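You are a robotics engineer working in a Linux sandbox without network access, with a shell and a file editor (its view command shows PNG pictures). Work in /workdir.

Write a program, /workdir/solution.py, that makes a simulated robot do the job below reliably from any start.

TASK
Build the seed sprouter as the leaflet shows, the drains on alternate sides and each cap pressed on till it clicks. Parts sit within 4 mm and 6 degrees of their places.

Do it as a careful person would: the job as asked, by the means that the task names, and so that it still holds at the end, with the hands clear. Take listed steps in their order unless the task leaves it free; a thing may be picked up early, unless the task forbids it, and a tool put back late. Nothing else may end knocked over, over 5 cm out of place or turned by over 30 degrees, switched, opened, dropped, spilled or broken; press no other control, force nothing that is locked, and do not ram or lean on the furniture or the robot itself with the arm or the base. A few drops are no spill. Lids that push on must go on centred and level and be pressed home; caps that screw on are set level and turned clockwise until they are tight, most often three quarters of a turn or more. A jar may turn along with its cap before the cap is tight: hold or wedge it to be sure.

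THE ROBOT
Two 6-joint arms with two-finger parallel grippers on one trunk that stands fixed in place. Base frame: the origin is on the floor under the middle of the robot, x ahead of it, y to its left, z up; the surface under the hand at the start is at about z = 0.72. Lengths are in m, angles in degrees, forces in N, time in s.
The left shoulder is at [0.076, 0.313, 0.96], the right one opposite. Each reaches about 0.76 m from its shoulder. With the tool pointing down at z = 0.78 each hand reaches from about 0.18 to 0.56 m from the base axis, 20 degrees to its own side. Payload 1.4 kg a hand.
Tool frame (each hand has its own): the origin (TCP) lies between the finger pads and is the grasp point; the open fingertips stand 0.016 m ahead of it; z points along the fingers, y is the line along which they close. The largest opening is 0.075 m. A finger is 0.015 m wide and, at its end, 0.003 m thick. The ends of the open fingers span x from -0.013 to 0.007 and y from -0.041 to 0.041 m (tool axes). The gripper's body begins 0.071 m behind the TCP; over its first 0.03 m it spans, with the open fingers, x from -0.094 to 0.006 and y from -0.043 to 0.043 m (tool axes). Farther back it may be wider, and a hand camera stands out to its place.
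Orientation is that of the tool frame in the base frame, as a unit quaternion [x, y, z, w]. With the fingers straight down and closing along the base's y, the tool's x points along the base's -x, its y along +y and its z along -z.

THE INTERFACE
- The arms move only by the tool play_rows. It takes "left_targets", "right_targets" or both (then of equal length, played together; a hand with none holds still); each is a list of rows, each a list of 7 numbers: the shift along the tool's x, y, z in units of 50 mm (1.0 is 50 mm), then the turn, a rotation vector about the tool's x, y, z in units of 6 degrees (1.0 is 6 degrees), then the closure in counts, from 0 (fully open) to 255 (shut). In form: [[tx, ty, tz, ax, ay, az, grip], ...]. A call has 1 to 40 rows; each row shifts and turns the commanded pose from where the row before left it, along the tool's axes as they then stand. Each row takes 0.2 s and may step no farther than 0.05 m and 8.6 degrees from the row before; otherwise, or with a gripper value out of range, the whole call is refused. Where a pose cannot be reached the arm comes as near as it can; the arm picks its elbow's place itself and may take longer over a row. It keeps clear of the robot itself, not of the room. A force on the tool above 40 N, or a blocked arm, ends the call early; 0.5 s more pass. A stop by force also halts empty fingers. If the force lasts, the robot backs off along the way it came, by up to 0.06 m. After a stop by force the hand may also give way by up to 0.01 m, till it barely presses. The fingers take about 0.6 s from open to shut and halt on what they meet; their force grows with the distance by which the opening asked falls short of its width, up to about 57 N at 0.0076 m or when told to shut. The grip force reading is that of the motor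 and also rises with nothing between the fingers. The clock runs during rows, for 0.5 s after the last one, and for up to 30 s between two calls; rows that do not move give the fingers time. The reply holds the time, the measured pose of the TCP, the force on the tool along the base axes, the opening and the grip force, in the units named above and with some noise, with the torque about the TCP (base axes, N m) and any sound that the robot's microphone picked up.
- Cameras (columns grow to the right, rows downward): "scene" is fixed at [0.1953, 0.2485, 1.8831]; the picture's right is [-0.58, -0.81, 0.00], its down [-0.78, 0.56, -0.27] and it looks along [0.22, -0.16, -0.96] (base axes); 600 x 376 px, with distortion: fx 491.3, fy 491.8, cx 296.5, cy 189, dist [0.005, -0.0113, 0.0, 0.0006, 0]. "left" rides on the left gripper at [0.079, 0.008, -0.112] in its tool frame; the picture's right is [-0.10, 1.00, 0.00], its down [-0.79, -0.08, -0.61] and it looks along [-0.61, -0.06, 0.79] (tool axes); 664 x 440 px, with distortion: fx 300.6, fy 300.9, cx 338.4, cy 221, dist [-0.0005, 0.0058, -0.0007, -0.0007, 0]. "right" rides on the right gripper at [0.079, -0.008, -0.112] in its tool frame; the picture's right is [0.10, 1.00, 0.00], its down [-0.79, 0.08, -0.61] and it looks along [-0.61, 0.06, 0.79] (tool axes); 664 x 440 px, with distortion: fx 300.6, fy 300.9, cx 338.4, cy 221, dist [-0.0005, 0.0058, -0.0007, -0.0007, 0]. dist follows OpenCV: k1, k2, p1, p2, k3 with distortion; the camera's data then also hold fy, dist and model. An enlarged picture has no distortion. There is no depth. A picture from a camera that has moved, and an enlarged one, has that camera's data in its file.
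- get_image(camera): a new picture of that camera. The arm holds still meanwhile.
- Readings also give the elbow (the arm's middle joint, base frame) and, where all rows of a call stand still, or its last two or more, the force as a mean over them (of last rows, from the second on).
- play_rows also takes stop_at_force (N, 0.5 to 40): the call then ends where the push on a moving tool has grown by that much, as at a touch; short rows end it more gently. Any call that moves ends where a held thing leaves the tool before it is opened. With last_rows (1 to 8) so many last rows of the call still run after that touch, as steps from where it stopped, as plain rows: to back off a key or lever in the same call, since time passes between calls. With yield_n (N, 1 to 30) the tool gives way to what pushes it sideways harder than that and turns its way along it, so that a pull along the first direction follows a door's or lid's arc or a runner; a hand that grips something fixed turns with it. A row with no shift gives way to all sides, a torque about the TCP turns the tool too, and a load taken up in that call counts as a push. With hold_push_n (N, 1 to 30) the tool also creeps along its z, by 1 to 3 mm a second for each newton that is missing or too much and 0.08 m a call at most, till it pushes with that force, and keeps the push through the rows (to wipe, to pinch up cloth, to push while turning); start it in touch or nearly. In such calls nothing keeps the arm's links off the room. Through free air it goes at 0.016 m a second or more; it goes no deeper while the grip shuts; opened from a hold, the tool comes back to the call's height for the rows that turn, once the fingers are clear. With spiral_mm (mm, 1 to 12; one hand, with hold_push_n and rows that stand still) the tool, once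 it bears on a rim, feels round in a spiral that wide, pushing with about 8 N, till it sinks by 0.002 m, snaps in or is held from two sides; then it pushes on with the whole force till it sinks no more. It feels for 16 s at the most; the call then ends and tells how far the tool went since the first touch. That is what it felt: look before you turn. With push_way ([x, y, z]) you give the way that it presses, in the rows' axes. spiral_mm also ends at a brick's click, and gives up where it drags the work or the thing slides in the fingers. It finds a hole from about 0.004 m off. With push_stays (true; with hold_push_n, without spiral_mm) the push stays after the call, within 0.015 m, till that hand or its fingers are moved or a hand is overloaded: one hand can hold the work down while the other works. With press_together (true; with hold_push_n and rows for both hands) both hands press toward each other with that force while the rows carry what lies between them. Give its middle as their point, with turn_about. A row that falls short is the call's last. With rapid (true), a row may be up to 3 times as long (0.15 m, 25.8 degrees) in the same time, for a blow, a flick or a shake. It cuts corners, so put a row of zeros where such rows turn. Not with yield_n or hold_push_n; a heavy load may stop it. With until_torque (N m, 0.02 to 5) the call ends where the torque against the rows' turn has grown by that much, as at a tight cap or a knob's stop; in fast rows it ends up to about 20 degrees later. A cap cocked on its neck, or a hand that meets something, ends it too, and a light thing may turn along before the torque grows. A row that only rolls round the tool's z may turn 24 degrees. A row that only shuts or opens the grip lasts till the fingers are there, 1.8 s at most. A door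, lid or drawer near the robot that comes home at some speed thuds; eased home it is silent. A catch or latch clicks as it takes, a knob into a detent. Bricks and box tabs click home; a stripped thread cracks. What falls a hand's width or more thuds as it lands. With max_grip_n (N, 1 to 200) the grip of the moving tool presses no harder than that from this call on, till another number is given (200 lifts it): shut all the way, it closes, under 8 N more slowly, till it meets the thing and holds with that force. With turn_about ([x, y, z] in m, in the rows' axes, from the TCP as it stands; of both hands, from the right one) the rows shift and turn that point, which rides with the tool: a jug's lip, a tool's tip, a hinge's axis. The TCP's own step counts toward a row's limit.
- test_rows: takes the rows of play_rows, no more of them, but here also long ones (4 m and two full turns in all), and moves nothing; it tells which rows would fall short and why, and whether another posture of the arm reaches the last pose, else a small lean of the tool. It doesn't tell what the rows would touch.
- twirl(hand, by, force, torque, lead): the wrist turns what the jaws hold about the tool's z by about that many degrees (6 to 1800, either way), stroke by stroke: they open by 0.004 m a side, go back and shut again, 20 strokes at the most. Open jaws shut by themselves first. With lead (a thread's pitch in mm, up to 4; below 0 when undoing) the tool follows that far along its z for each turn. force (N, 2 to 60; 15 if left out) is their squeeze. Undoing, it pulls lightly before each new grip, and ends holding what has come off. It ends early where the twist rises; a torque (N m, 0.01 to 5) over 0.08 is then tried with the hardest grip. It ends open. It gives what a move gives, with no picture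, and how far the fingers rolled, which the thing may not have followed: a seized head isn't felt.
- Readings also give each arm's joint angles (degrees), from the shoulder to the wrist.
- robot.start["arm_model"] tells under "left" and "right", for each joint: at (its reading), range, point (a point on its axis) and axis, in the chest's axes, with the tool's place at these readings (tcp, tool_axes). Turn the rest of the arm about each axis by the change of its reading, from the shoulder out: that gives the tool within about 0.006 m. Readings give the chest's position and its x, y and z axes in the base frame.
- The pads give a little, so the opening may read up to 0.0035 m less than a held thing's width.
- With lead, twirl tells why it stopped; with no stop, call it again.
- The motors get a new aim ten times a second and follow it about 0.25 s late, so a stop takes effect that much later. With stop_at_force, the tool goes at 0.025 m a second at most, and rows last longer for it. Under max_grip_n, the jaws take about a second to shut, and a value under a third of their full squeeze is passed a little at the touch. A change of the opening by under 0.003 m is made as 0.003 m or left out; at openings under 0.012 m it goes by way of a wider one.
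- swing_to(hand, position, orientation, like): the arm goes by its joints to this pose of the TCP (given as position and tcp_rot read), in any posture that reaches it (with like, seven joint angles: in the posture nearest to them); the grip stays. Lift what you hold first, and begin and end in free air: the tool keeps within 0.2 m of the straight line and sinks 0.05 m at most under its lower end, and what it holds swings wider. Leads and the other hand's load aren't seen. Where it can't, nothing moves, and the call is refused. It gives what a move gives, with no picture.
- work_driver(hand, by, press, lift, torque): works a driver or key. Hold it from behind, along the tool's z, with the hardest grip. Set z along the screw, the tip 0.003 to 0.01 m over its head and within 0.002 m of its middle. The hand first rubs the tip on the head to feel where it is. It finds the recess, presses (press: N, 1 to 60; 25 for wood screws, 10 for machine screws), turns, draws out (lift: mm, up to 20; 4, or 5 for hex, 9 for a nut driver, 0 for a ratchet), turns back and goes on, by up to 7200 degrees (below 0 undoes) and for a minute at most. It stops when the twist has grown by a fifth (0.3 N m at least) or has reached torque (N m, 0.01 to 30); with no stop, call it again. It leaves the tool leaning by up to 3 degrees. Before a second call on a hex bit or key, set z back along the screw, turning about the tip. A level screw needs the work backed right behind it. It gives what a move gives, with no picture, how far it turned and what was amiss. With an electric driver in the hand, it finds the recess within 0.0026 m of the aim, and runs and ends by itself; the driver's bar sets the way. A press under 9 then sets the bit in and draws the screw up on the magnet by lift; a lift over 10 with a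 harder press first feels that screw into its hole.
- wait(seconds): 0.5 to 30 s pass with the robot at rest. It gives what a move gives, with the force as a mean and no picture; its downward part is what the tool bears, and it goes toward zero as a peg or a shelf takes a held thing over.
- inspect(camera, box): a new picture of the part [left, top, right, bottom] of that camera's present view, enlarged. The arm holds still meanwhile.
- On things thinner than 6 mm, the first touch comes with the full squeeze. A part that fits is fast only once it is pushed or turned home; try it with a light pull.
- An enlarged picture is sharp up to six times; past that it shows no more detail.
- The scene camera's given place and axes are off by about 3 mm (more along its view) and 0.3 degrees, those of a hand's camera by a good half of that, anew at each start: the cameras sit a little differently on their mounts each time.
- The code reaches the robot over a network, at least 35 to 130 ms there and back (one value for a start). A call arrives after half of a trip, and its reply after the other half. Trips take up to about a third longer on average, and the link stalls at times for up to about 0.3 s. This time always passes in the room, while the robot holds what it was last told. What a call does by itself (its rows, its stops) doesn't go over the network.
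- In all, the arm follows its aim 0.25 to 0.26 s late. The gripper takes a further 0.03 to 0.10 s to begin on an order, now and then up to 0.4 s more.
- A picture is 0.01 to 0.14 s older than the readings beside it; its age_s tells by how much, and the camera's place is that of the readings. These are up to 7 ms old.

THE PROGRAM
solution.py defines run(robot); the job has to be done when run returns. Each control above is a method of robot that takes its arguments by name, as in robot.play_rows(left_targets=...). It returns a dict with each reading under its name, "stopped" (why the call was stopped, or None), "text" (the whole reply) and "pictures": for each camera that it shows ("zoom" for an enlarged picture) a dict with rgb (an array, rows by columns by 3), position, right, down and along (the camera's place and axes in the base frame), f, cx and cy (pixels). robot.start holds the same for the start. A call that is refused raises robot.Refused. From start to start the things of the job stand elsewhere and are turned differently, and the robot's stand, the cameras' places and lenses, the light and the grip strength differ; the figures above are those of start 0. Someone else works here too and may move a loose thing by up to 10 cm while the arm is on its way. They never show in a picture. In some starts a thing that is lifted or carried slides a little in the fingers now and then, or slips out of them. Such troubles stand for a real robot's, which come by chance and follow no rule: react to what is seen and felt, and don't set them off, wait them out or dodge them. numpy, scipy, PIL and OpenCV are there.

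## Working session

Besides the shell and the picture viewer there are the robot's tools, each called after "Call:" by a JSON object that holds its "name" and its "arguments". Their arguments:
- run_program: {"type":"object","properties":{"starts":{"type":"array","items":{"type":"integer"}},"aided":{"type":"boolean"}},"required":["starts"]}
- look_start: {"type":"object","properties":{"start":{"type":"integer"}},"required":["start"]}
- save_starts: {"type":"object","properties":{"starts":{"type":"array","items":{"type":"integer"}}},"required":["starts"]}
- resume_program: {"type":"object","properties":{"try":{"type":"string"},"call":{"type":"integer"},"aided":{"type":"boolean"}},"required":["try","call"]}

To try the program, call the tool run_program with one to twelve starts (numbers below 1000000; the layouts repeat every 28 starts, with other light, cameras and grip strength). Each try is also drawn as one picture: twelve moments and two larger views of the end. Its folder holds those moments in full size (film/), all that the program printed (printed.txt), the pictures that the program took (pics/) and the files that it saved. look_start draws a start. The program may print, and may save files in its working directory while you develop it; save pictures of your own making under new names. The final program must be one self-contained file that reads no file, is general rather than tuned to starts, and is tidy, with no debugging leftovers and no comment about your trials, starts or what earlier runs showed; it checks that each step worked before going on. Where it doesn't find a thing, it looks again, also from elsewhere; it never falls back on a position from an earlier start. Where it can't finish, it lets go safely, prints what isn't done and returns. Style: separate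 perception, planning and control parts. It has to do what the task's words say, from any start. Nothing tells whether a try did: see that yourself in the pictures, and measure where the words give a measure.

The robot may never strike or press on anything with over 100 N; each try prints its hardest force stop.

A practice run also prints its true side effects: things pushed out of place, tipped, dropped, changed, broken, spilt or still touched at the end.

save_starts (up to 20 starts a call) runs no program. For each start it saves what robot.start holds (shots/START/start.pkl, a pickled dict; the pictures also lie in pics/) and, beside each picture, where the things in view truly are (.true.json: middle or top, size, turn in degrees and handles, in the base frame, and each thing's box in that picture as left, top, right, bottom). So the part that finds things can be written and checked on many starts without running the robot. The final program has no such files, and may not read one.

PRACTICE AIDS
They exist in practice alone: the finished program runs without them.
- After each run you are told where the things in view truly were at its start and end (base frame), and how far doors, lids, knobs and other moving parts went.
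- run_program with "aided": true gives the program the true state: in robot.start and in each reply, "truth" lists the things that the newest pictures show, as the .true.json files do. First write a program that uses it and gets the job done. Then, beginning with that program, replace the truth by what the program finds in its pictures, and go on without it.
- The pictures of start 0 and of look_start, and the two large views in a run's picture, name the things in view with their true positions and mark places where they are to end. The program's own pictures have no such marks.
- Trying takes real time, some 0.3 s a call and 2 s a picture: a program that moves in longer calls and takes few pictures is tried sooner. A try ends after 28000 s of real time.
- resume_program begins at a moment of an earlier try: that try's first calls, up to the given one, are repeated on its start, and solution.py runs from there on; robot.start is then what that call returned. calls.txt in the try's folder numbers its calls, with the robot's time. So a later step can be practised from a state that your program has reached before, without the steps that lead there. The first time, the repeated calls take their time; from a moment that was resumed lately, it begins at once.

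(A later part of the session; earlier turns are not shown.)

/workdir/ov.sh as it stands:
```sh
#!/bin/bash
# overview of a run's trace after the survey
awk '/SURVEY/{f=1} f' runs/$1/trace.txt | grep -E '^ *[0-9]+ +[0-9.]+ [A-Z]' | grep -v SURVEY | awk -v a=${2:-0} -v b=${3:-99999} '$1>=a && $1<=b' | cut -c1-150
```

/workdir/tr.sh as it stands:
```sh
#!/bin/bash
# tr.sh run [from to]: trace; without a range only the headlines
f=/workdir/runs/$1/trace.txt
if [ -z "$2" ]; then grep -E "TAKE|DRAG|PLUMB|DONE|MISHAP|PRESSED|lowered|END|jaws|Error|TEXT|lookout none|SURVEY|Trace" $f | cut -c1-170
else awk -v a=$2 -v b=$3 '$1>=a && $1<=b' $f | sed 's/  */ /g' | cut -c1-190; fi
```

View /workdir/runs/029_start80/film.png

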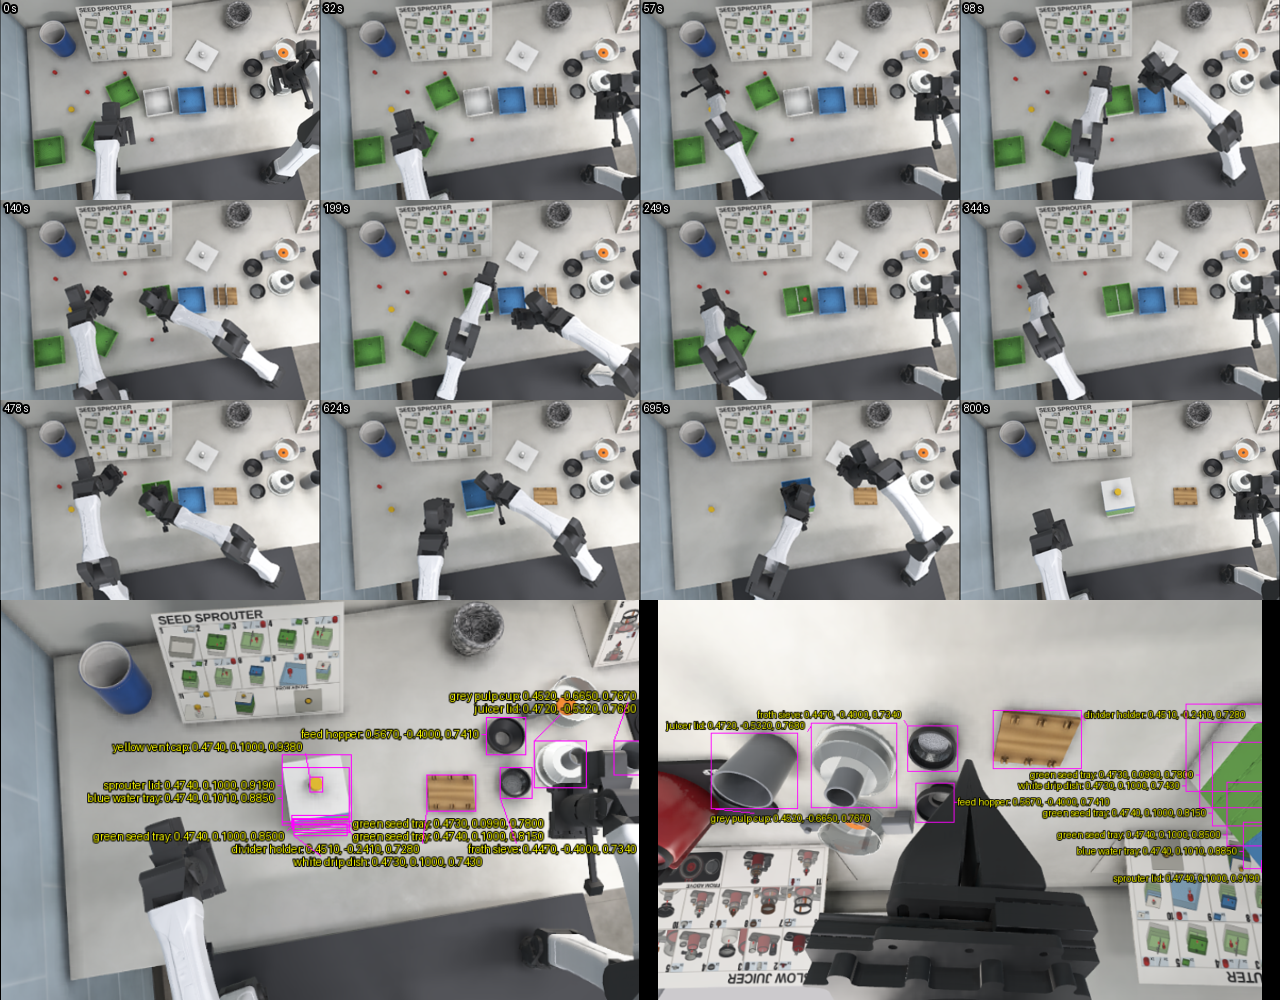

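Call:
{"name": "run_program", "arguments": {"starts": [74,77,75,72,92,89,68,93,88,79,70,73]}}

```text
start 74: the program ran to its end; ended at 717 s after 646 calls; force stops 0; side effects: none; picture: runs/030_start74/film.png
truly, at the start (base frame, m): green seed tray middle [0.647, 0.407, 0.741], turned 101.0 degrees; white tray divider middle [0.427, -0.242, 0.739], turned -93.0 degrees; green seed tray middle [0.336, 0.321, 0.741], turned 171.0 degrees; white tray divider middle [0.425, -0.282, 0.739], turned -93.0 degrees; green seed tray middle [0.572, 0.585, 0.741], turned 0.0 degrees; white tray divider middle [0.422, -0.322, 0.739], turned -93.0 degrees; blue water tray middle [0.431, -0.127, 0.741], turned -91.0 degrees; sprouter lid middle [0.59, 0.06, 0.74], turned -171.0 degrees; red siphon cap middle [0.447, 0.431, 0.73], turned 147.0 degrees; red siphon cap middle [0.409, 0.519, 0.73], turned 46.0 degrees; red siphon cap middle [0.6, 0.235, 0.73], turned 151.0 degrees; red siphon cap middle [0.266, 0.453, 0.73], turned -144.0 degrees; yellow vent cap middle [0.251, 0.157, 0.728], turned 40.0 degrees; froth sieve middle [0.397, -0.45, 0.734], turned -90.0 degrees; divider holder middle [0.425, -0.282, 0.728], turned -93.0 degrees; juicer lid middle [0.422, -0.582, 0.768], turned 90.0 degrees
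truly, at the end (base frame, m): green seed tray middle [0.422, 0.05, 0.815], turned 90.0 degrees; green seed tray middle [0.422, 0.05, 0.78], turned -90.0 degrees; white tray divider middle [0.421, 0.05, 0.781], turned -90.0 degrees; green seed tray middle [0.422, 0.05, 0.85], turned -90.0 degrees; blue water tray middle [0.422, 0.05, 0.885], turned 90.0 degrees; sprouter lid middle [0.422, 0.05, 0.919], turned -180.0 degrees; red siphon cap middle [0.422, 0.083, 0.815], turned 47.0 degrees; red siphon cap middle [0.422, 0.017, 0.78], turned -14.0 degrees; red siphon cap middle [0.422, 0.083, 0.885], turned 106.0 degrees; red siphon cap middle [0.422, 0.017, 0.85], turned 96.0 degrees; yellow vent cap middle [0.422, 0.05, 0.938], turned 70.0 degrees; froth sieve middle [0.397, -0.45, 0.734], turned -90.0 degrees; divider holder middle [0.425, -0.282, 0.728], turned -93.0 degrees; feed hopper middle [0.517, -0.45, 0.741], turned -90.0 degrees; juicer lid middle [0.422, -0.582, 0.768], turned 90.0 degrees; white drip dish middle [0.422, 0.05, 0.743], turned -90.0 degrees
the siphon cap is not where it was
The sprouter is built.

start 77: the program ran to its end; ended at 826 s after 724 calls; force stops 0; side effects: none; picture: runs/030_start77/film.png
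truly, at the start (base frame, m): green seed tray middle [0.597, -0.029, 0.741], turned 106.0 degrees; white tray divider middle [0.476, -0.337, 0.739], turned -103.0 degrees; green seed tray middle [0.283, 0.13, 0.741], turned -33.0 degrees; white tray divider middle [0.468, -0.376, 0.739], turned -103.0 degrees; green seed tray middle [0.484, 0.322, 0.741], turned -116.0 degrees; white tray divider middle [0.459, -0.415, 0.739], turned -103.0 degrees; blue water tray middle [0.359, -0.222, 0.741], turned -96.0 degrees; sprouter lid middle [0.723, -0.356, 0.74], turned -75.0 degrees; red siphon cap middle [0.536, 0.156, 0.73], turned 88.0 degrees; red siphon cap middle [0.55, 0.114, 0.73], turned -177.0 degrees; red siphon cap middle [0.505, 0.484, 0.73], turned 88.0 degrees; red siphon cap middle [0.699, 0.344, 0.73], turned 141.0 degrees; yellow vent cap middle [0.632, 0.301, 0.728], turned 21.0 degrees; white drip dish middle [0.422, -0.05, 0.743], turned -90.0 degrees; divider holder middle [0.468, -0.376, 0.728], turned -103.0 degrees; froth sieve middle [0.397, -0.55, 0.734], turned -90.0 degrees
truly, at the end (base frame, m): green seed tray middle [0.423, -0.052, 0.85], turned -90.0 degrees; white tray divider middle [0.424, -0.052, 0.816], turned -90.0 degrees; green seed tray middle [0.423, -0.052, 0.78], turned -89.0 degrees; white tray divider middle [0.424, -0.052, 0.781], turned -90.0 degrees; green seed tray middle [0.423, -0.052, 0.815], turned 90.0 degrees; white tray divider middle [0.423, -0.052, 0.851], turned -90.0 degrees; blue water tray middle [0.423, -0.052, 0.885], turned 91.0 degrees; sprouter lid middle [0.423, -0.051, 0.919], turned 1.0 degrees; red siphon cap middle [0.423, -0.085, 0.78], turned 59.0 degrees; red siphon cap middle [0.423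, -0.019, 0.815], turned 123.0 degrees; yellow vent cap middle [0.423, -0.051, 0.938], turned -23.0 degrees; divider holder middle [0.468, -0.376, 0.728], turned -103.0 degrees; froth sieve middle [0.397, -0.55, 0.734], turned -90.0 degrees; feed hopper middle [0.517, -0.55, 0.741], turned -90.0 degrees; white drip dish middle [0.422, -0.051, 0.743], turned -89.0 degrees; juicer lid middle [0.422, -0.682, 0.768], turned 90.0 degrees
The sprouter is built.

start 75: the program ran to its end; ended at 745 s after 649 calls; force stops 0; side effects: none; picture: runs/030_start75/film.png
truly, at the start (base frame, m): green seed tray middle [0.346, 0.258, 0.741], turned 93.0 degrees; white tray divider middle [0.443, -0.176, 0.739], turned -110.0 degrees; green seed tray middle [0.452, 0.449, 0.741], turned -98.0 degrees; white tray divider middle [0.429, -0.214, 0.739], turned -110.0 degrees; green seed tray middle [0.403, 0.639, 0.741], turned -172.0 degrees; white tray divider middle [0.416, -0.251, 0.739], turned -110.0 degrees; blue water tray middle [0.404, -0.053, 0.741], turned -97.0 degrees; sprouter lid middle [0.59, -0.096, 0.74], turned -174.0 degrees; red siphon cap middle [0.724, 0.378, 0.73], turned -51.0 degrees; red siphon cap middle [0.635, 0.184, 0.73], turned -169.0 degrees; red siphon cap middle [0.642, 0.296, 0.73], turned 84.0 degrees; red siphon cap middle [0.34, 0.444, 0.73], turned 151.0 degrees; yellow vent cap middle [0.651, 0.469, 0.728], turned -160.0 degrees; juicer lid middle [0.422, -0.532, 0.768], turned 90.0 degrees; froth sieve middle [0.397, -0.4, 0.734], turned -90.0 degrees; feed hopper middle [0.517, -0.4, 0.741], turned -90.0 degrees
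truly, at the end (base frame, m): green seed tray middle [0.424, 0.099, 0.815], turned 90.0 degrees; white tray divider middle [0.425, 0.1, 0.851], turned -90.0 degrees; green seed tray middle [0.423, 0.099, 0.78], turned -90.0 degrees; white tray divider middle [0.424, 0.1, 0.816], turned -90.0 degrees; green seed tray middle [0.425, 0.1, 0.85], turned -90.0 degrees; white tray divider middle [0.424, 0.1, 0.781], turned -90.0 degrees; blue water tray middle [0.425, 0.1, 0.885], turned 90.0 degrees; sprouter lid middle [0.424, 0.1, 0.919], turned 180.0 degrees; red siphon cap middle [0.425, 0.067, 0.85], turned 176.0 degrees; red siphon cap middle [0.424, 0.132, 0.815], turned 98.0 degrees; yellow vent cap middle [0.424, 0.1, 0.938], turned 140.0 degrees; froth sieve middle [0.397, -0.4, 0.734], turned -90.0 degrees; divider holder middle [0.43, -0.214, 0.728], turned -110.0 degrees; juicer lid middle [0.422, -0.532, 0.768], turned 90.0 degrees; feed hopper middle [0.517, -0.4, 0.741], turned -90.0 degrees; white drip dish middle [0.422, 0.1, 0.743], turned -90.0 degrees
The sprouter is built.

start 72: the program ran to its end; ended at 743 s after 647 calls; force stops 0; side effects: none; picture: runs/030_start72/film.png
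truly, at the start (base frame, m): green seed tray middle [0.392, 0.11, 0.741], turned -102.0 degrees; white tray divider middle [0.389, -0.342, 0.739], turned -75.0 degrees; green seed tray middle [0.466, 0.299, 0.741], turned -91.0 degrees; white tray divider middle [0.399, -0.381, 0.739], turned -75.0 degrees; green seed tray middle [0.422, 0.445, 0.741], turned -90.0 degrees; white tray divider middle [0.409, -0.419, 0.739], turned -75.0 degrees; blue water tray middle [0.429, -0.217, 0.741], turned 104.0 degrees; sprouter lid middle [0.572, -0.414, 0.74], turned -6.0 degrees; red siphon cap middle [0.54, 0.393, 0.73], turned -76.0 degrees; red siphon cap middle [0.639, 0.205, 0.73], turned 142.0 degrees; red siphon cap middle [0.518, 0.519, 0.73], turned -88.0 degrees; red siphon cap middle [0.554, -0.126, 0.73], turned 131.0 degrees; yellow vent cap middle [0.618, 0.372, 0.728], turned 25.0 degrees; froth sieve middle [0.397, -0.55, 0.734], turned -90.0 degrees; juicer lid middle [0.422, -0.682, 0.768], turned 90.0 degrees; divider holder middle [0.399, -0.381, 0.728], turned -75.0 degrees
truly, at the end (base frame, m): green seed tray middle [0.422, -0.051, 0.78], turned -90.0 degrees; green seed tray middle [0.423, -0.052, 0.85], turned -90.0 degrees; green seed tray middle [0.423, -0.052, 0.815], turned 90.0 degrees; blue water tray middle [0.423, -0.052, 0.885], turned 90.0 degrees; sprouter lid middle [0.423, -0.051, 0.919], turned 0.0 degrees; red siphon cap middle [0.422, -0.084, 0.78], turned -151.0 degrees; red siphon cap middle [0.423, -0.085, 0.85], turned 98.0 degrees; red siphon cap middle [0.423, -0.019, 0.885], turned 122.0 degrees; red siphon cap middle [0.423, -0.019, 0.815], turned 161.0 degrees; yellow vent cap middle [0.423, -0.051, 0.938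], turned -34.0 degrees; divider holder middle [0.399, -0.381, 0.728], turned -75.0 degrees; froth sieve middle [0.397, -0.55, 0.734], turned -90.0 degrees; feed hopper middle [0.517, -0.55, 0.741], turned -90.0 degrees; white drip dish middle [0.422, -0.05, 0.743], turned -90.0 degrees; juicer lid middle [0.422, -0.682, 0.768], turned 90.0 degrees
The sprouter is built.

start 92: the program ran to its end; ended at 956 s after 881 calls; force stops 0; side effects: none; picture: runs/030_start92/film.png
truly, at the start (base frame, m): green seed tray middle [0.432, 0.176, 0.741], turned -175.0 degrees; white tray divider middle [0.342, -0.242, 0.739], turned -111.0 degrees; green seed tray middle [0.408, 0.332, 0.741], turned -87.0 degrees; white tray divider middle [0.327, -0.279, 0.739], turned -111.0 degrees; green seed tray middle [0.341, 0.508, 0.741], turned 38.0 degrees; white tray divider middle [0.313, -0.316, 0.739], turned -111.0 degrees; blue water tray middle [0.494, -0.177, 0.741], turned 177.0 degrees; sprouter lid middle [0.613, -0.356, 0.74], turned 166.0 degrees; red siphon cap middle [0.542, 0.327, 0.73], turned -175.0 degrees; red siphon cap middle [0.758, 0.289, 0.73], turned -35.0 degrees; red siphon cap middle [0.599, 0.108, 0.73], turned 141.0 degrees; red siphon cap middle [0.598, 0.411, 0.73], turned -74.0 degrees; yellow vent cap middle [0.53, 0.377, 0.728], turned 44.0 degrees; white drip dish middle [0.422, 0.0, 0.743], turned -90.0 degrees; divider holder middle [0.327, -0.279, 0.728], turned -111.0 degrees
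truly, at the end (base frame, m): green seed tray middle [0.423, 0.001, 0.815], turned 90.0 degrees; white tray divider middle [0.425, 0.001, 0.851], turned -90.0 degrees; green seed tray middle [0.423, 0.0, 0.78], turned -90.0 degrees; green seed tray middle [0.424, 0.0, 0.85], turned -90.0 degrees; blue water tray middle [0.424, 0.0, 0.885], turned 90.0 degrees; sprouter lid middle [0.424, 0.001, 0.919], turned -180.0 degrees; red siphon cap middle [0.424, 0.033, 0.885], turned 166.0 degrees; yellow vent cap middle [0.424, 0.001, 0.938], turned -15.0 degrees; divider holder middle [0.306, -0.293, 0.728], turned -116.0 degrees; froth sieve middle [0.397, -0.5, 0.734], turned -90.0 degrees; feed hopper middle [0.515, -0.502, 0.741], turned -90.0 degrees; juicer lid middle [0.422, -0.632, 0.768], turned 90.0 degrees; sprouter leaflet middle [0.665, -0.238, 0.853], turned -52.0 degrees; white drip dish middle [0.422, 0.0, 0.743], turned -90.0 degrees
the divider holder has been moved
the water tray has been moved
the divider does not line up
the lid has been moved
The sprouter is built.

start 89: the program ran to its end; ended at 989 s after 813 calls; force stops 0; side effects: none; picture: runs/030_start89/film.png
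truly, at the start (base frame, m): green seed tray middle [0.453, 0.259, 0.741], turned -89.0 degrees; white tray divider middle [0.44, -0.227, 0.739], turned -94.0 degrees; green seed tray middle [0.34, 0.449, 0.741], turned 97.0 degrees; white tray divider middle [0.437, -0.267, 0.739], turned -94.0 degrees; green seed tray middle [0.333, 0.618, 0.741], turned -11.0 degrees; white tray divider middle [0.434, -0.307, 0.739], turned -94.0 degrees; blue water tray middle [0.432, -0.068, 0.741], turned -93.0 degrees; sprouter lid middle [0.793, -0.199, 0.74], turned -21.0 degrees; red siphon cap middle [0.694, 0.508, 0.73], turned 6.0 degrees; red siphon cap middle [0.465, 0.489, 0.73], turned 83.0 degrees; red siphon cap middle [0.467, 0.435, 0.73], turned 23.0 degrees; red siphon cap middle [0.685, 0.47, 0.73], turned -107.0 degrees; yellow vent cap middle [0.615, 0.177, 0.728], turned -56.0 degrees; white drip dish middle [0.472, 0.1, 0.743], turned -90.0 degrees; divider holder middle [0.437, -0.267, 0.728], turned -94.0 degrees; froth sieve middle [0.447, -0.4, 0.734], turned -90.0 degrees
truly, at the end (base frame, m): green seed tray middle [0.473, 0.1, 0.78], turned -90.0 degrees; green seed tray middle [0.474, 0.1, 0.815], turned 90.0 degrees; green seed tray middle [0.474, 0.1, 0.85], turned -90.0 degrees; blue water tray middle [0.474, 0.1, 0.885], turned 90.0 degrees; sprouter lid middle [0.473, 0.1, 0.919], turned 0.0 degrees; red siphon cap middle [0.474, 0.133, 0.885], turned -8.0 degrees; red siphon cap middle [0.474, 0.133, 0.815], turned -21.0 degrees; red siphon cap middle [0.473, 0.067, 0.78], turned -82.0 degrees; yellow vent cap middle [0.473, 0.1, 0.938], turned -41.0 degrees; froth sieve middle [0.447, -0.4, 0.734], turned -90.0 degrees; divider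 holder middle [0.438, -0.266, 0.728], turned -94.0 degrees; juicer lid middle [0.472, -0.532, 0.768], turned 90.0 degrees; feed hopper middle [0.567, -0.4, 0.741], turned -90.0 degrees; white drip dish middle [0.473, 0.1, 0.743], turned -90.0 degrees; grey pulp cup middle [0.452, -0.665, 0.767], turned -90.0 degrees
The sprouter is built.

start 68: the program ran to its end; ended at 935 s after 815 calls; force stops 0; side effects: none; picture: runs/030_start68/film.png
truly, at the start (base frame, m): green seed tray middle [0.46, 0.266, 0.741], turned -81.0 degrees; white tray divider middle [0.44, -0.178, 0.739], turned -82.0 degrees; green seed tray middle [0.528, 0.44, 0.741], turned 80.0 degrees; white tray divider middle [0.446, -0.218, 0.739], turned -82.0 degrees; green seed tray middle [0.531, 0.61, 0.741], turned -103.0 degrees; white tray divider middle [0.451, -0.257, 0.739], turned -82.0 degrees; blue water tray middle [0.446, -0.063, 0.741], turned -91.0 degrees; sprouter lid middle [0.644, -0.099, 0.74], turned -86.0 degrees; red siphon cap middle [0.654, 0.461, 0.73], turned -37.0 degrees; red siphon cap middle [0.621, 0.329, 0.73], turned -91.0 degrees; red siphon cap middle [0.699, 0.488, 0.73], turned -77.0 degrees; red siphon cap middle [0.641, 0.536, 0.73], turned 177.0 degrees; yellow vent cap middle [0.248, 0.523, 0.728], turned 169.0 degrees; white drip dish middle [0.472, 0.1, 0.743], turned -90.0 degrees; divider holder middle [0.446, -0.218, 0.728], turned -82.0 degrees
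truly, at the end (base frame, m): green seed tray middle [0.474, 0.1, 0.78], turned -90.0 degrees; green seed tray middle [0.474, 0.1, 0.815], turned 90.0 degrees; green seed tray middle [0.475, 0.1, 0.85], turned -90.0 degrees; blue water tray middle [0.475, 0.101, 0.885], turned 90.0 degrees; sprouter lid middle [0.474, 0.101, 0.919], turned -90.0 degrees; red siphon cap middle [0.475, 0.134, 0.885], turned -77.0 degrees; red siphon cap middle [0.475, 0.067, 0.85], turned 100.0 degrees; yellow vent cap middle [0.474, 0.101, 0.938], turned 65.0 degrees; froth sieve middle [0.447, -0.4, 0.734], turned -90.0 degrees; divider holder middle [0.446, -0.219, 0.728], turned -82.0 degrees; juicer lid middle [0.472, -0.532, 0.768], turned 90.0 degrees; feed hopper middle [0.567, -0.4, 0.741], turned -90.0 degrees; white drip dish middle [0.473, 0.1, 0.743], turned -90.0 degrees; grey pulp cup middle [0.452, -0.665, 0.767], turned -90.0 degrees
the siphon cap is not where it was
the siphon cap does not go in
The sprouter is built.

start 93: the program ran to its end; ended at 847 s after 713 calls; force stops 0; side effects: none; picture: runs/030_start93/film.png
truly, at the start (base frame, m): green seed tray middle [0.529, 0.133, 0.741], turned -90.0 degrees; white tray divider middle [0.408, -0.363, 0.739], turned -71.0 degrees; green seed tray middle [0.531, 0.32, 0.741], turned -10.0 degrees; white tray divider middle [0.421, -0.401, 0.739], turned -71.0 degrees; green seed tray middle [0.231, 0.406, 0.741], turned -29.0 degrees; white tray divider middle [0.433, -0.439, 0.739], turned -71.0 degrees; blue water tray middle [0.377, -0.213, 0.741], turned -107.0 degrees; sprouter lid middle [0.599, -0.37, 0.74], turned -105.0 degrees; red siphon cap middle [0.493,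 0.477, 0.73], turned -55.0 degrees; red siphon cap middle [0.301, 0.179, 0.73], turned -60.0 degrees; red siphon cap middle [0.622, -0.024, 0.73], turned 25.0 degrees; red siphon cap middle [0.399, 0.235, 0.73], turned -108.0 degrees; yellow vent cap middle [0.654, 0.389, 0.728], turned -83.0 degrees; white drip dish middle [0.422, -0.05, 0.743], turned -90.0 degrees; divider holder middle [0.421, -0.401, 0.728], turned -71.0 degrees
truly, at the end (base frame, m): green seed tray middle [0.42, -0.053, 0.78], turned -86.0 degrees; green seed tray middle [0.421, -0.054, 0.815], turned 94.0 degrees; green seed tray middle [0.421, -0.055, 0.85], turned -86.0 degrees; blue water tray middle [0.42, -0.055, 0.885], turned 94.0 degrees; sprouter lid middle [0.419, -0.054, 0.919], turned -86.0 degrees; red siphon cap middle [0.418, -0.022, 0.885], turned 145.0 degrees; red siphon cap middle [0.419, -0.021, 0.815], turned -87.0 degrees; red siphon cap middle [0.423, -0.087, 0.85], turned -4.0 degrees; yellow vent cap middle [0.419, -0.054, 0.938], turned -155.0 degrees; divider holder middle [0.422, -0.404, 0.728], turned -71.0 degrees; froth sieve middle [0.397, -0.55, 0.734], turned -90.0 degrees; feed hopper middle [0.517, -0.55, 0.741], turned -90.0 degrees; white drip dish middle [0.419, -0.054, 0.743], turned -86.0 degrees; juicer lid middle [0.422, -0.682, 0.768], turned 90.0 degrees
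the water tray has been moved
the seed tray does not line up
The sprouter is built.

start 88: the program ran to its end; ended at 703 s after 636 calls; force stops 0; side effects: none; picture: runs/030_start88/film.png
truly, at the start (base frame, m): green seed tray middle [0.254, 0.091, 0.741], turned 12.0 degrees; white tray divider middle [0.33, -0.352, 0.739], turned -121.0 degrees; green seed tray middle [0.358, 0.318, 0.741], turned -96.0 degrees; white tray divider middle [0.31, -0.386, 0.739], turned -121.0 degrees; green seed tray middle [0.415, 0.487, 0.741], turned -72.0 degrees; white tray divider middle [0.289, -0.421, 0.739], turned -121.0 degrees; blue water tray middle [0.422, -0.215, 0.741], turned -90.0 degrees; sprouter lid middle [0.603, -0.191, 0.74], turned 91.0 degrees; red siphon cap middle [0.489, 0.262, 0.73], turned 176.0 degrees; red siphon cap middle [0.568, 0.167, 0.73], turned -39.0 degrees; red siphon cap middle [0.425, 0.056, 0.73], turned -55.0 degrees; red siphon cap middle [0.487, 0.154, 0.73], turned -40.0 degrees; yellow vent cap middle [0.586, 0.055, 0.728], turned 91.0 degrees; divider holder middle [0.31, -0.386, 0.728], turned -121.0 degrees; white drip dish middle [0.422, -0.05, 0.743], turned -90.0 degrees; froth sieve middle [0.397, -0.55, 0.734], turned -90.0 degrees
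truly, at the end (base frame, m): green seed tray middle [0.424, -0.05, 0.815], turned 90.0 degrees; white tray divider middle [0.424, -0.05, 0.816], turned -90.0 degrees; green seed tray middle [0.423, -0.05, 0.78], turned -90.0 degrees; white tray divider middle [0.423, -0.049, 0.781], turned -90.0 degrees; green seed tray middle [0.424, -0.051, 0.85], turned -90.0 degrees; white tray divider middle [0.425, -0.05, 0.851], turned -90.0 degrees; blue water tray middle [0.424, -0.05, 0.885], turned 90.0 degrees; sprouter lid middle [0.423, -0.049, 0.919], turned 90.0 degrees; red siphon cap middle [0.424, -0.017, 0.885], turned -130.0 degrees; red siphon cap middle [0.423, -0.083, 0.78], turned -87.0 degrees; red siphon cap middle [0.424, -0.017, 0.815], turned -85.0 degrees; yellow vent cap middle [0.423, -0.049, 0.938], turned 45.0 degrees; divider holder middle [0.31, -0.386, 0.728], turned -121.0 degrees; froth sieve middle [0.397, -0.55, 0.734], turned -90.0 degrees; feed hopper middle [0.517, -0.55, 0.741], turned -90.0 degrees; white drip dish middle [0.422, -0.05, 0.743], turned -90.0 degrees
The sprouter is built.

start 79: the program ran to its end; ended at 766 s after 656 calls; force stops 0; side effects: none; picture: runs/030_start79/film.png
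truly, at the start (base frame, m): green seed tray middle [0.434, 0.275, 0.741], turned 86.0 degrees; white tray divider middle [0.399, -0.135, 0.739], turned -124.0 degrees; green seed tray middle [0.414, 0.433, 0.741], turned -92.0 degrees; white tray divider middle [0.377, -0.168, 0.739], turned -124.0 degrees; green seed tray middle [0.408, 0.62, 0.741], turned 99.0 degrees; white tray divider middle [0.355, -0.201, 0.739], turned -124.0 degrees; blue water tray middle [0.237, 0.03, 0.741], turned 90.0 degrees; sprouter lid middle [0.573, -0.067, 0.74], turned -115.0 degrees; red siphon cap middle [0.632, 0.389, 0.73], turned 130.0 degrees; red siphon cap middle [0.531, 0.379, 0.73], turned -173.0 degrees; red siphon cap middle [0.585, 0.52, 0.73], turned 65.0 degrees; red siphon cap middle [0.55, 0.079, 0.73], turned -143.0 degrees; yellow vent cap middle [0.523, 0.533, 0.728], turned 160.0 degrees; white drip dish middle [0.422, 0.1, 0.743], turned -90.0 degrees; divider holder middle [0.377, -0.168, 0.728], turned -124.0 degrees
truly, at the end (base frame, m): green seed tray middle [0.424, 0.099, 0.815], turned 90.0 degrees; white tray divider middle [0.424, 0.099, 0.781], turned -90.0 degrees; green seed tray middle [0.424, 0.099, 0.78], turned -90.0 degrees; white tray divider middle [0.425, 0.099, 0.816], turned -90.0 degrees; green seed tray middle [0.424, 0.1, 0.85], turned -90.0 degrees; white tray divider middle [0.425, 0.099, 0.851], turned -90.0 degrees; blue water tray middle [0.424, 0.1, 0.885], turned 90.0 degrees; sprouter lid middle [0.424, 0.099, 0.919], turned -90.0 degrees; red siphon cap middle [0.424, 0.132, 0.815], turned -54.0 degrees; yellow vent cap middle [0.424, 0.099, 0.938], turned 99.0 degrees; froth sieve middle [0.397, -0.4, 0.734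], turned -90.0 degrees; divider holder middle [0.378, -0.167, 0.728], turned -124.0 degrees; juicer lid middle [0.422, -0.532, 0.768], turned 90.0 degrees; feed hopper middle [0.517, -0.4, 0.741], turned -90.0 degrees; white drip dish middle [0.423, 0.1, 0.743], turned -90.0 degrees; grey pulp cup middle [0.402, -0.665, 0.767], turned -90.0 degrees
The sprouter is built.

start 70: the program ran to its end; ended at 754 s after 667 calls; force stops 0; side effects: none; picture: runs/030_start70/film.png
truly, at the start (base frame, m): green seed tray middle [0.506, 0.264, 0.741], turned -177.0 degrees; white tray divider middle [0.474, -0.17, 0.739], turned -118.0 degrees; green seed tray middle [0.41, 0.424, 0.741], turned -93.0 degrees; white tray divider middle [0.455, -0.206, 0.739], turned -118.0 degrees; green seed tray middle [0.43, 0.593, 0.741], turned -156.0 degrees; white tray divider middle [0.437, -0.241, 0.739], turned -118.0 degrees; blue water tray middle [0.462, -0.05, 0.741], turned -88.0 degrees; sprouter lid middle [0.663, -0.212, 0.74], turned -93.0 degrees; red siphon cap middle [0.561, 0.414, 0.73], turned 18.0 degrees; red siphon cap middle [0.625, 0.142, 0.73], turned 38.0 degrees; red siphon cap middle [0.519, 0.376, 0.73], turned -61.0 degrees; red siphon cap middle [0.734, 0.375, 0.73], turned 171.0 degrees; yellow vent cap middle [0.328, 0.162, 0.728], turned -6.0 degrees; divider holder middle [0.455, -0.206, 0.728], turned -118.0 degrees; white drip dish middle [0.472, 0.1, 0.743], turned -90.0 degrees; froth sieve middle [0.447, -0.4, 0.734], turned -90.0 degrees
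truly, at the end (base frame, m): green seed tray middle [0.475, 0.098, 0.85], turned -90.0 degrees; green seed tray middle [0.473, 0.099, 0.78], turned -90.0 degrees; white tray divider middle [0.476, 0.097, 0.851], turned -90.0 degrees; green seed tray middle [0.474, 0.098, 0.815], turned 90.0 degrees; blue water tray middle [0.474, 0.098, 0.885], turned 90.0 degrees; sprouter lid middle [0.473, 0.099, 0.919], turned -90.0 degrees; red siphon cap middle [0.475, 0.065, 0.85], turned 68.0 degrees; yellow vent cap middle [0.473, 0.099, 0.938], turned -37.0 degrees; froth sieve middle [0.447, -0.4, 0.734], turned -90.0 degrees; divider holder middle [0.456, -0.204, 0.728], turned -118.0 degrees; juicer lid middle [0.472, -0.532, 0.768], turned 90.0 degrees; feed hopper middle [0.567, -0.4, 0.741], turned -90.0 degrees; white drip dish middle [0.473, 0.1, 0.743], turned -90.0 degrees; grey pulp cup middle [0.452, -0.665, 0.767], turned -90.0 degrees
the water tray is not where it was
the left hand has met something on its way down
The sprouter is built.

start 73: the program ran to its end; ended at 746 s after 669 calls; force stops 0; side effects: none; picture: runs/030_start73/film.png
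truly, at the start (base frame, m): green seed tray middle [0.557, 0.269, 0.741], turned 3.0 degrees; white tray divider middle [0.368, -0.129, 0.739], turned -89.0 degrees; green seed tray middle [0.671, 0.487, 0.741], turned -11.0 degrees; white tray divider middle [0.368, -0.169, 0.739], turned -89.0 degrees; green seed tray middle [0.494, 0.596, 0.741], turned 88.0 degrees; white tray divider middle [0.369, -0.209, 0.739], turned -89.0 degrees; blue water tray middle [0.283, 0.009, 0.741], turned -146.0 degrees; sprouter lid middle [0.564, -0.23, 0.74], turned -107.0 degrees; red siphon cap middle [0.368, 0.397, 0.73], turned 30.0 degrees; red siphon cap middle [0.561, 0.455, 0.73], turned -155.0 degrees; red siphon cap middle [0.665, 0.611, 0.73], turned -159.0 degrees; red siphon cap middle [0.605, 0.025, 0.73], turned 115.0 degrees; yellow vent cap middle [0.559, 0.39, 0.728], turned 10.0 degrees; divider holder middle [0.368, -0.169, 0.728], turned -89.0 degrees; white drip dish middle [0.472, 0.1, 0.743], turned -90.0 degrees
truly, at the end (base frame, m): green seed tray middle [0.473, 0.1, 0.78], turned -90.0 degrees; white tray divider middle [0.474, 0.1, 0.781], turned -90.0 degrees; green seed tray middle [0.473, 0.1, 0.85], turned -91.0 degrees; white tray divider middle [0.474, 0.1, 0.851], turned -90.0 degrees; green seed tray middle [0.474, 0.099, 0.815], turned 90.0 degrees; white tray divider middle [0.475, 0.1, 0.816], turned -90.0 degrees; blue water tray middle [0.473, 0.1, 0.885], turned 89.0 degrees; sprouter lid middle [0.473, 0.101, 0.919], turned -91.0 degrees; red siphon cap middle [0.473, 0.067, 0.85], turned 40.0 degrees; yellow vent cap middle [0.473, 0.101, 0.938], turned -36.0 degrees; froth sieve middle [0.447, -0.4, 0.734], turned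 -90.0 degrees; divider holder middle [0.368, -0.167, 0.728], turned -89.0 degrees; juicer lid middle [0.472, -0.532, 0.768], turned 90.0 degrees; feed hopper middle [0.567, -0.4, 0.741], turned -90.0 degrees; white drip dish middle [0.473, 0.1, 0.743], turned -90.0 degrees; grey pulp cup middle [0.452, -0.665, 0.767], turned -90.0 degrees
The sprouter is built.
```

```bash
cd /workdir; ./ov.sh 030_start92 | cut -c1-130; echo; ./ov.sh 030_start93 | cut -c1-130 | head -50
```

```text
  62   44.7 TAKE siphon cap (758,288,-0.0 y-0.0 t0.0) left lean 55 cost 11.4 RELAY
  72   59.2 SET DOWN siphon cap (380,-140,0.0 y-30.0 t0.0)
  76   64.1 FORGET divider holder (326,-280,-0.0 y68.4 t0.0)
  76   64.1 MISHAP the divider holder has been moved
 110   89.6 ADD divider holder (304,-294,0.0 y64.4 t0.0) 
 110   89.6 SET DOWN siphon cap (280,0,0.0 y-75.0 t0.0)
 124  109.2 TAKE seed tray (407,331,0.0 y-86.8 t0.0) left lean 0 cost 1.5 
 140  124.8 INSTALL seed tray on (421,-1,-0.0 y-0.1 t0.0)
 173  162.5 DONE seed tray rel [-0.0 0.3 0.3|0.1 0.1 -0.0] at (421,-0,39.3 y-90.1 t0.1)
 173  162.5 TAKE divider (304,-294,8.0 y64.4 t0.0) right lean 10 cost 1.2 
 179  171.6 FORGET water tray (493,-178,-0.0 y176.7 t0.0)
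 179  171.6 MISHAP the water tray has been moved
 185  171.6 ADD water tray (435,-253,0.0 y-166.4 t0.0) 
 185  171.6 TAKE divider (287,-330,8.0 y64.3 t0.1) right lean 0 cost 2.4 
 193  181.6 ADD divider (287,-330,7.9 y64.4 t0.2) 
 195  183.7 INSTALL divider on (421,-0,39.3 y-90.2 t0.1)
 250  239.2 MISHAP the divider does not line up
 251  240.9 SET DOWN divider (300,-140,0.0 y-135.0 t0.0)
 264  260.2 TAKE divider (300,-141,-0.0 y-134.3 t0.0) left lean 20 cost 2.1 
 278  281.5 INSTALL divider on (421,0,39.2 y-90.1 t0.0)
 318  321.8 DONE divider rel [-0.3 1.1 -0.3|3.4 0.1 0.1] at (420,1,49.7 y-90.0 t3.5)
 318  321.8 TAKE siphon cap (281,-2,0.0 y-75.4 t0.0) right lean 0 cost 1.6 
 333  343.0 INSTALL siphon cap on (421,0,39.0 y-90.0 t0.1)
 377  384.7 DONE siphon cap rel [0.0 0.0 0.0|0.0 0.0 0.0] at (421,-32,49.9 y-89.9 t0.1)
 377  384.7 TAKE seed tray (431,176,0.0 y-174.6 t0.0) left lean 10 cost 1.4 
 392  404.6 INSTALL seed tray on (421,1,39.0 y-89.9 t0.2)
 423  443.2 DONE seed tray rel [0.8 0.0 0.3|-0.0 0.0 0.1] at (422,0,74.3 y90.2 t0.1)
 423  443.2 TAKE divider (305,-293,7.9 y64.4 t0.2) right lean 10 cost 1.2 
 433  460.7 ADD divider (304,-294,7.9 y64.4 t0.3) 
 435  462.8 INSTALL divider on (422,0,74.3 y90.2 t0.1)
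 464  492.1 DONE divider rel [0.6 1.0 0.5|-2.2 -0.2 0.5] at (422,2,85.6 y90.7 t2.2)
 464  492.1 TAKE siphon cap (541,327,0.0 y-0.0 t0.0) left lean 10 cost 1.7 
 480  512.2 INSTALL siphon cap on (422,1,74.1 y90.2 t0.2)
 515  546.7 DONE siphon cap rel [0.0 0.0 0.0|0.0 0.0 0.0] at (422,34,84.9 y-59.8 t0.1)
 515  546.7 TAKE seed tray (340,508,-0.0 y38.2 t0.0) left lean 10 cost 1.5 
 528  567.1 INSTALL seed tray on (422,1,74.0 y90.2 t0.1)
 553  598.3 DONE seed tray rel [-0.5 -0.7 0.4|0.1 0.0 0.0] at (422,0,109.3 y-89.7 t0.1)
 553  598.3 TAKE divider (322,-257,8.0 y64.4 t0.3) right lean 20 cost 1.5 
 563  614.6 ADD divider (322,-258,7.8 y64.0 t0.3) 
 565  616.8 INSTALL divider on (422,0,109.3 y-89.7 t0.1)
 628  680.8 DONE divider rel [1.0 0.3 -0.9|-0.5 -0.0 0.0] at (423,1,119.1 y90.3 t0.5)
 628  680.8 TAKE siphon cap (598,107,0.0 y-0.0 t0.0) left lean 30 cost 2.8 
 639  697.4 INSTALL siphon cap on (422,1,109.1 y-89.8 t0.2)
 678  737.8 DONE siphon cap rel [0.0 0.0 0.0|0.0 0.0 0.0] at (423,-33,120.0 y-29.9 t0.1)
 678  737.8 TAKE water tray (435,-252,0.1 y-166.3 t0.1) right lean 10 cost 1.9 
 683  746.3 FORGET lid (611,-357,0.0 y76.4 t0.0)
 683  746.3 MISHAP the lid has been moved
 690  746.3 ADD lid (588,-415,0.0 y40.8 t0.0) 
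 690  746.3 TAKE water tray (435,-252,0.1 y-166.3 t0.1) right lean 10 cost 2.1 
 699  756.8 INSTALL water tray on (423,0,108.9 y-89.9 t0.1)
 726  789.7 DONE water tray rel [0.1 -0.1 0.0|-0.1 -0.1 0.0] at (423,0,144.1 y90.1 t0.3)
 726  789.7 TAKE siphon cap (597,410,-0.0 y-0.0 t0.0) left lean 30 cost 3.8 
 738  807.5 INSTALL siphon cap on (423,0,144.1 y90.1 t0.3)
 787  850.7 DONE siphon cap rel [0.0 0.0 0.0|0.0 0.0 0.0] at (423,33,154.9 y-120.0 t0.3)
 787  850.7 TAKE lid (589,-415,0.0 y40.8 t0.0) right lean 20 cost 2.5 
 798  868.5 INSTALL lid on (423,-0,144.0 y90.0 t0.3)
 818  890.0 DONE lid rel [0.7 1.0 0.3|0.1 0.1 0.1] at (423,1,179.3 y90.2 t0.2)
 818  890.0 TAKE vent cap (529,376,-0.0 y0.0 t0.0) left lean 20 cost 3.2 
 829  906.8 INSTALL vent cap on (423,1,179.3 y90.2 t0.2)
 879  949.3 DONE vent cap rel [0.0 0.0 0.0|0.0 0.0 0.0] at (422,1,209.1 y-59.9 t0.1)
 881  955.7 END stack seed(-0.3,0.7) seed(0.4,0.6) seed(0.9,0.2) wate(0.9,-0.8) lid(0.7,0.1)
 881  955.7 END cpu 104

  63   54.5 TAKE seed tray (530,134,-0.0 y-90.4 t0.0) left lean 10 cost 1.1 
  74   69.4 INSTALL seed tray on (424,-50,0.0 y-0.0 t0.0)
  98   96.8 DONE seed tray rel [-0.2 -0.7 0.3|0.0 0.1 0.0] at (423,-50,39.3 y-90.0 t0.1)
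  98   96.8 TAKE divider (410,-363,7.9 y108.6 t0.0) right lean 10 cost 1.2 
 109  112.3 ADD divider (410,-363,7.9 y108.6 t0.0) 
 111  114.5 INSTALL divider on (423,-50,39.3 y-90.0 t0.1)
 143  149.7 DONE divider rel [0.4 -0.6 -0.6|-3.3 0.3 -0.3] at (424,-51,49.6 y89.8 t3.3)
 143  149.7 TAKE siphon cap (401,236,0.0 y-0.0 t0.0) left lean 20 cost 2.2 
 157  169.3 INSTALL siphon cap on (423,-50,39.3 y-90.0 t0.0)
 204  217.2 DONE siphon cap rel [0.0 0.0 0.0|0.0 0.0 0.0] at (424,-83,50.2 y-30.0 t0.0)
 204  217.2 TAKE seed tray (533,320,-0.0 y-10.4 t0.0) left lean 30 cost 4.5 
 215  240.5 INSTALL seed tray on (423,-50,39.2 y-90.0 t0.0)
 234  266.4 DONE seed tray rel [0.9 0.2 -0.2|-0.0 -0.1 -0.2] at (424,-50,74.0 y90.0 t0.0)
 234  266.4 TAKE divider (422,-400,7.9 y108.6 t0.0) right lean 10 cost 1.2 
 240  277.1 FORGET water tray (378,-212,0.1 y-107.4 t0.0)
 240  277.1 MISHAP the water tray has been moved
 247  277.1 ADD water tray (340,-247,0.0 y-107.8 t0.0) 
 247  277.1 TAKE divider (423,-401,7.8 y108.7 t0.1) right lean 10 cost 1.8 
 255  287.4 ADD divider (423,-401,7.8 y108.6 t0.1) 
 257  289.6 INSTALL divider on (424,-50,74.0 y90.0 t0.0)
 287  321.0 DONE divider rel [0.1 -0.2 -0.5|-0.4 -0.1 0.0] at (424,-50,84.4 y90.0 t0.4)
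 287  321.0 TAKE siphon cap (302,179,-0.0 y0.0 t0.0) left lean 10 cost 1.8 
 298  337.5 INSTALL siphon cap on (424,-50,74.0 y89.9 t0.1)
 334  376.1 DONE siphon cap rel [0.0 0.0 0.0|0.0 0.0 0.0] at (424,-17,85.0 y-30.0 t0.1)
 334  376.1 TAKE seed tray (233,406,0.0 y-28.7 t0.0) left lean 36 cost 3.1 
 346  396.0 INSTALL seed tray on (424,-50,74.1 y90.0 t0.1)
 363  419.0 MISHAP the seed tray does not line up
 363  419.0 SET DOWN seed tray (440,240,0.0 y-45.0 t0.0)
 374  441.0 TAKE seed tray (439,240,0.0 y-44.8 t0.0) left lean 10 cost 1.8 
 384  452.8 INSTALL seed tray on (425,-50,74.1 y90.1 t0.1)
 402  471.6 DONE seed tray rel [0.5 -0.7 0.1|0.0 0.0 -0.1] at (425,-50,109.2 y-90.0 t0.1)
 402  471.6 TAKE divider (436,-439,7.8 y108.6 t0.1) right lean 10 cost 2.1 
 413  487.2 ADD divider (436,-440,7.8 y108.6 t0.1) 
 415  489.4 INSTALL divider on (425,-50,109.2 y-90.0 t0.1)
 453  530.8 DONE divider rel [1.0 -0.4 -0.3|-3.3 0.3 -0.4] at (426,-51,119.9 y89.6 t3.4)
 453  530.8 TAKE siphon cap (623,-24,-0.0 y-0.0 t0.0) left lean 45 cost 4.1 
 464  549.0 INSTALL siphon cap on (425,-50,109.1 y-90.0 t0.1)
 527  607.4 DONE siphon cap rel [0.0 0.0 0.0|0.0 0.0 0.0] at (426,-84,120.1 y-26.5 t0.2)
 527  607.4 TAKE water tray (340,-247,-0.0 y-107.8 t0.0) right lean 10 cost 2.9 
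 543  631.8 INSTALL water tray on (424,-51,109.0 y-86.4 t0.2)
 566  664.6 DONE water tray rel [0.5 -0.2 -0.1|-0.1 -0.1 0.0] at (424,-51,144.1 y93.6 t0.2)
 566  664.6 TAKE siphon cap (494,477,0.0 y-0.0 t0.0) left lean 38 cost 4.6 
 578  686.7 INSTALL siphon cap on (424,-51,144.1 y93.6 t0.2)
 628  736.4 DONE siphon cap rel [0.0 0.0 0.0|0.0 0.0 0.0] at (420,-21,154.9 y-161.5 t0.3)
 628  736.4 TAKE lid (600,-369,0.1 y75.4 t0.0) right lean 30 cost 2.9 
 640  755.6 INSTALL lid on (422,-54,143.9 y93.5 t0.3)
 660  778.9 DONE lid rel [0.1 -0.0 -0.1|-0.1 0.0 0.0] at (422,-54,179.0 y93.5 t0.2)
 660  778.9 TAKE vent cap (655,390,-0.0 y-0.0 t0.0) left lean 38 cost 5.0 
 671  797.6 INSTALL vent cap on (422,-54,178.9 y93.5 t0.2)
 711  839.7 DONE vent cap rel [0.0 0.0 0.0|0.0 0.0 0.0] at (420,-54,209.0 y-71.4 t0.0)
```

View /workdir/runs/030_start92/film.png

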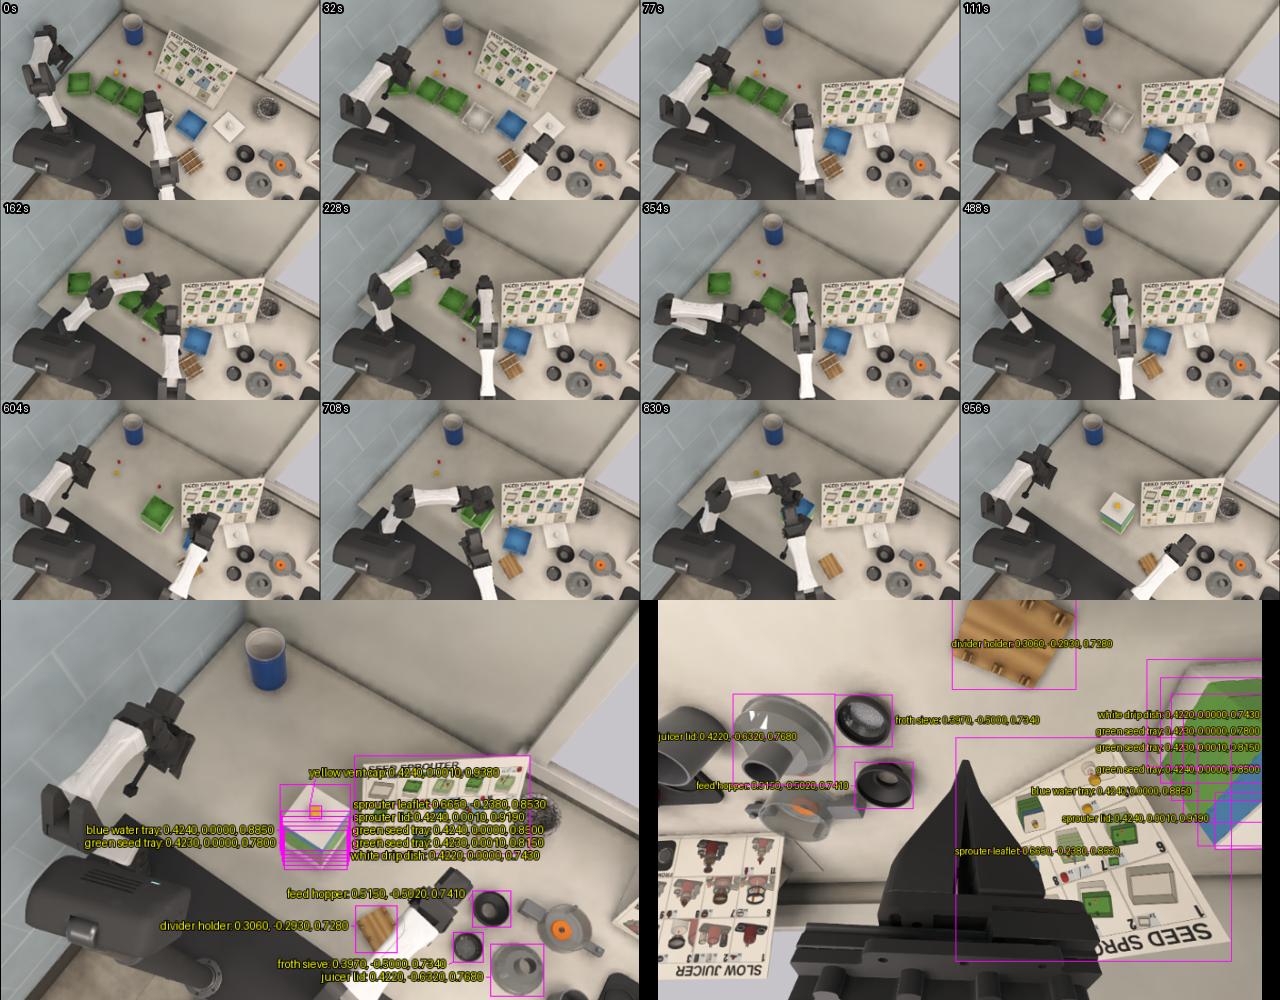

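```bash
cd /workdir && ./tr.sh 030_start92 56 78 | grep -v "loosen\| fit " | cut -c1-160; ls runs/030_start92/film | head -20; sed -n 60,80p runs/030_start92/calls.txt | cut -c1-200; ls runs/030_start92/pics | grep png | sed -n 40,62p | tr '\n' ' '
```

```text
 57 44.7 play r 5 d=59.6 g255 (286.0 -336.4 271.4) F [1.8, -0.2, 2.3] o=0.0 
 62 44.7 SURVEY missing [] errors [array([-0.5, 0.5, -0.1, -2.2, -1.5, 3.9]), array([ 0.5, 0.7, -0. , 0.2, 1.6, 2.9])]
 62 44.7 TAKE siphon cap (758,288,-0.0 y-0.0 t0.0) left lean 55 cost 11.4 RELAY
 63 47.4 play l 2 d=0.0 g139 (285.8 339.5 269.8) F [-0.1, -0.7, -0.5] o=34.0 
 64 51.6 play l 18 d=467.9 g139 (747.1 289.4 83.2) F [-8.5, 0.5, 1.1] o=34.0 
 66 53.7 play l 7 d=37.8 g139 (751.9 290.7 44.9) F [3.1, 1.0, 0.5] o=34.0 
 67 53.7 vague siphon cap 0.9
 68 55.7 play l 7 d=29.7 g139 (749.9 291.4 17.4) F [-2.3, -0.4, 1.3] o=34.0 
 70 57.0 play l 2 d=0.0 g255 (750.1 291.6 17.4) F [-6.4, -0.4, 1.9] o=17.5 
 71 59.2 play l 8 d=70.0 g255 (750.0 290.7 84.4) F [9.6, 0.3, -2.0] o=17.5 
 72 59.2 held off plan [1.7 -0.0 1.8|0.0 0.4 -0.1]
 72 59.2 SET DOWN siphon cap (380,-140,0.0 y-30.0 t0.0)
 73 64.1 play l 21 d=587.4 g255 (374.3 -126.9 87.2) F [2.1, -2.9, -2.8] o=17.5 
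 76 64.1 FORGET divider holder (326,-280,-0.0 y68.4 t0.0)
 76 64.1 MISHAP the divider holder has been moved
00_0s.png
01_32s.png
02_77s.png
03_111s.png
04_162s.png
05_228s.png
06_354s.png
07_488s.png
08_604s.png
09_708s.png
10_830s.png
11_956s.png
60 45.0 s inspect
61 45.1 s inspect
62 45.2 s inspect
63 47.4 s play_rows
64 51.6 s play_rows
65 51.6 s inspect
66 53.7 s play_rows
67 53.7 s inspect
68 55.7 s play_rows
69 55.8 s inspect
70 57.0 s play_rows
71 59.2 s play_rows
72 59.2 s inspect
73 64.1 s play_rows
74 64.2 s inspect
75 64.3 s inspect
76 64.4 s inspect
77 64.7 s get_image
78 65.3 s inspect
79 65.5 s get_image
80 66.2 s inspect
057_zoom.png 058_right.png 061_zoom.png 062_zoom.png 063_right.png 065_zoom.png 066_zoom.png 067_zoom.png 068_zoom.png 069_zoom.png 073_zoom.png 075_zoom.png 077_zoom.png 081_zoom.png 084_zoom.png 085_zoom.png 086_zoom.png 087_left.png 088_zoom.png 089_right.png 090_zoom.png 091_zoom.png 092_zoom.png 
```

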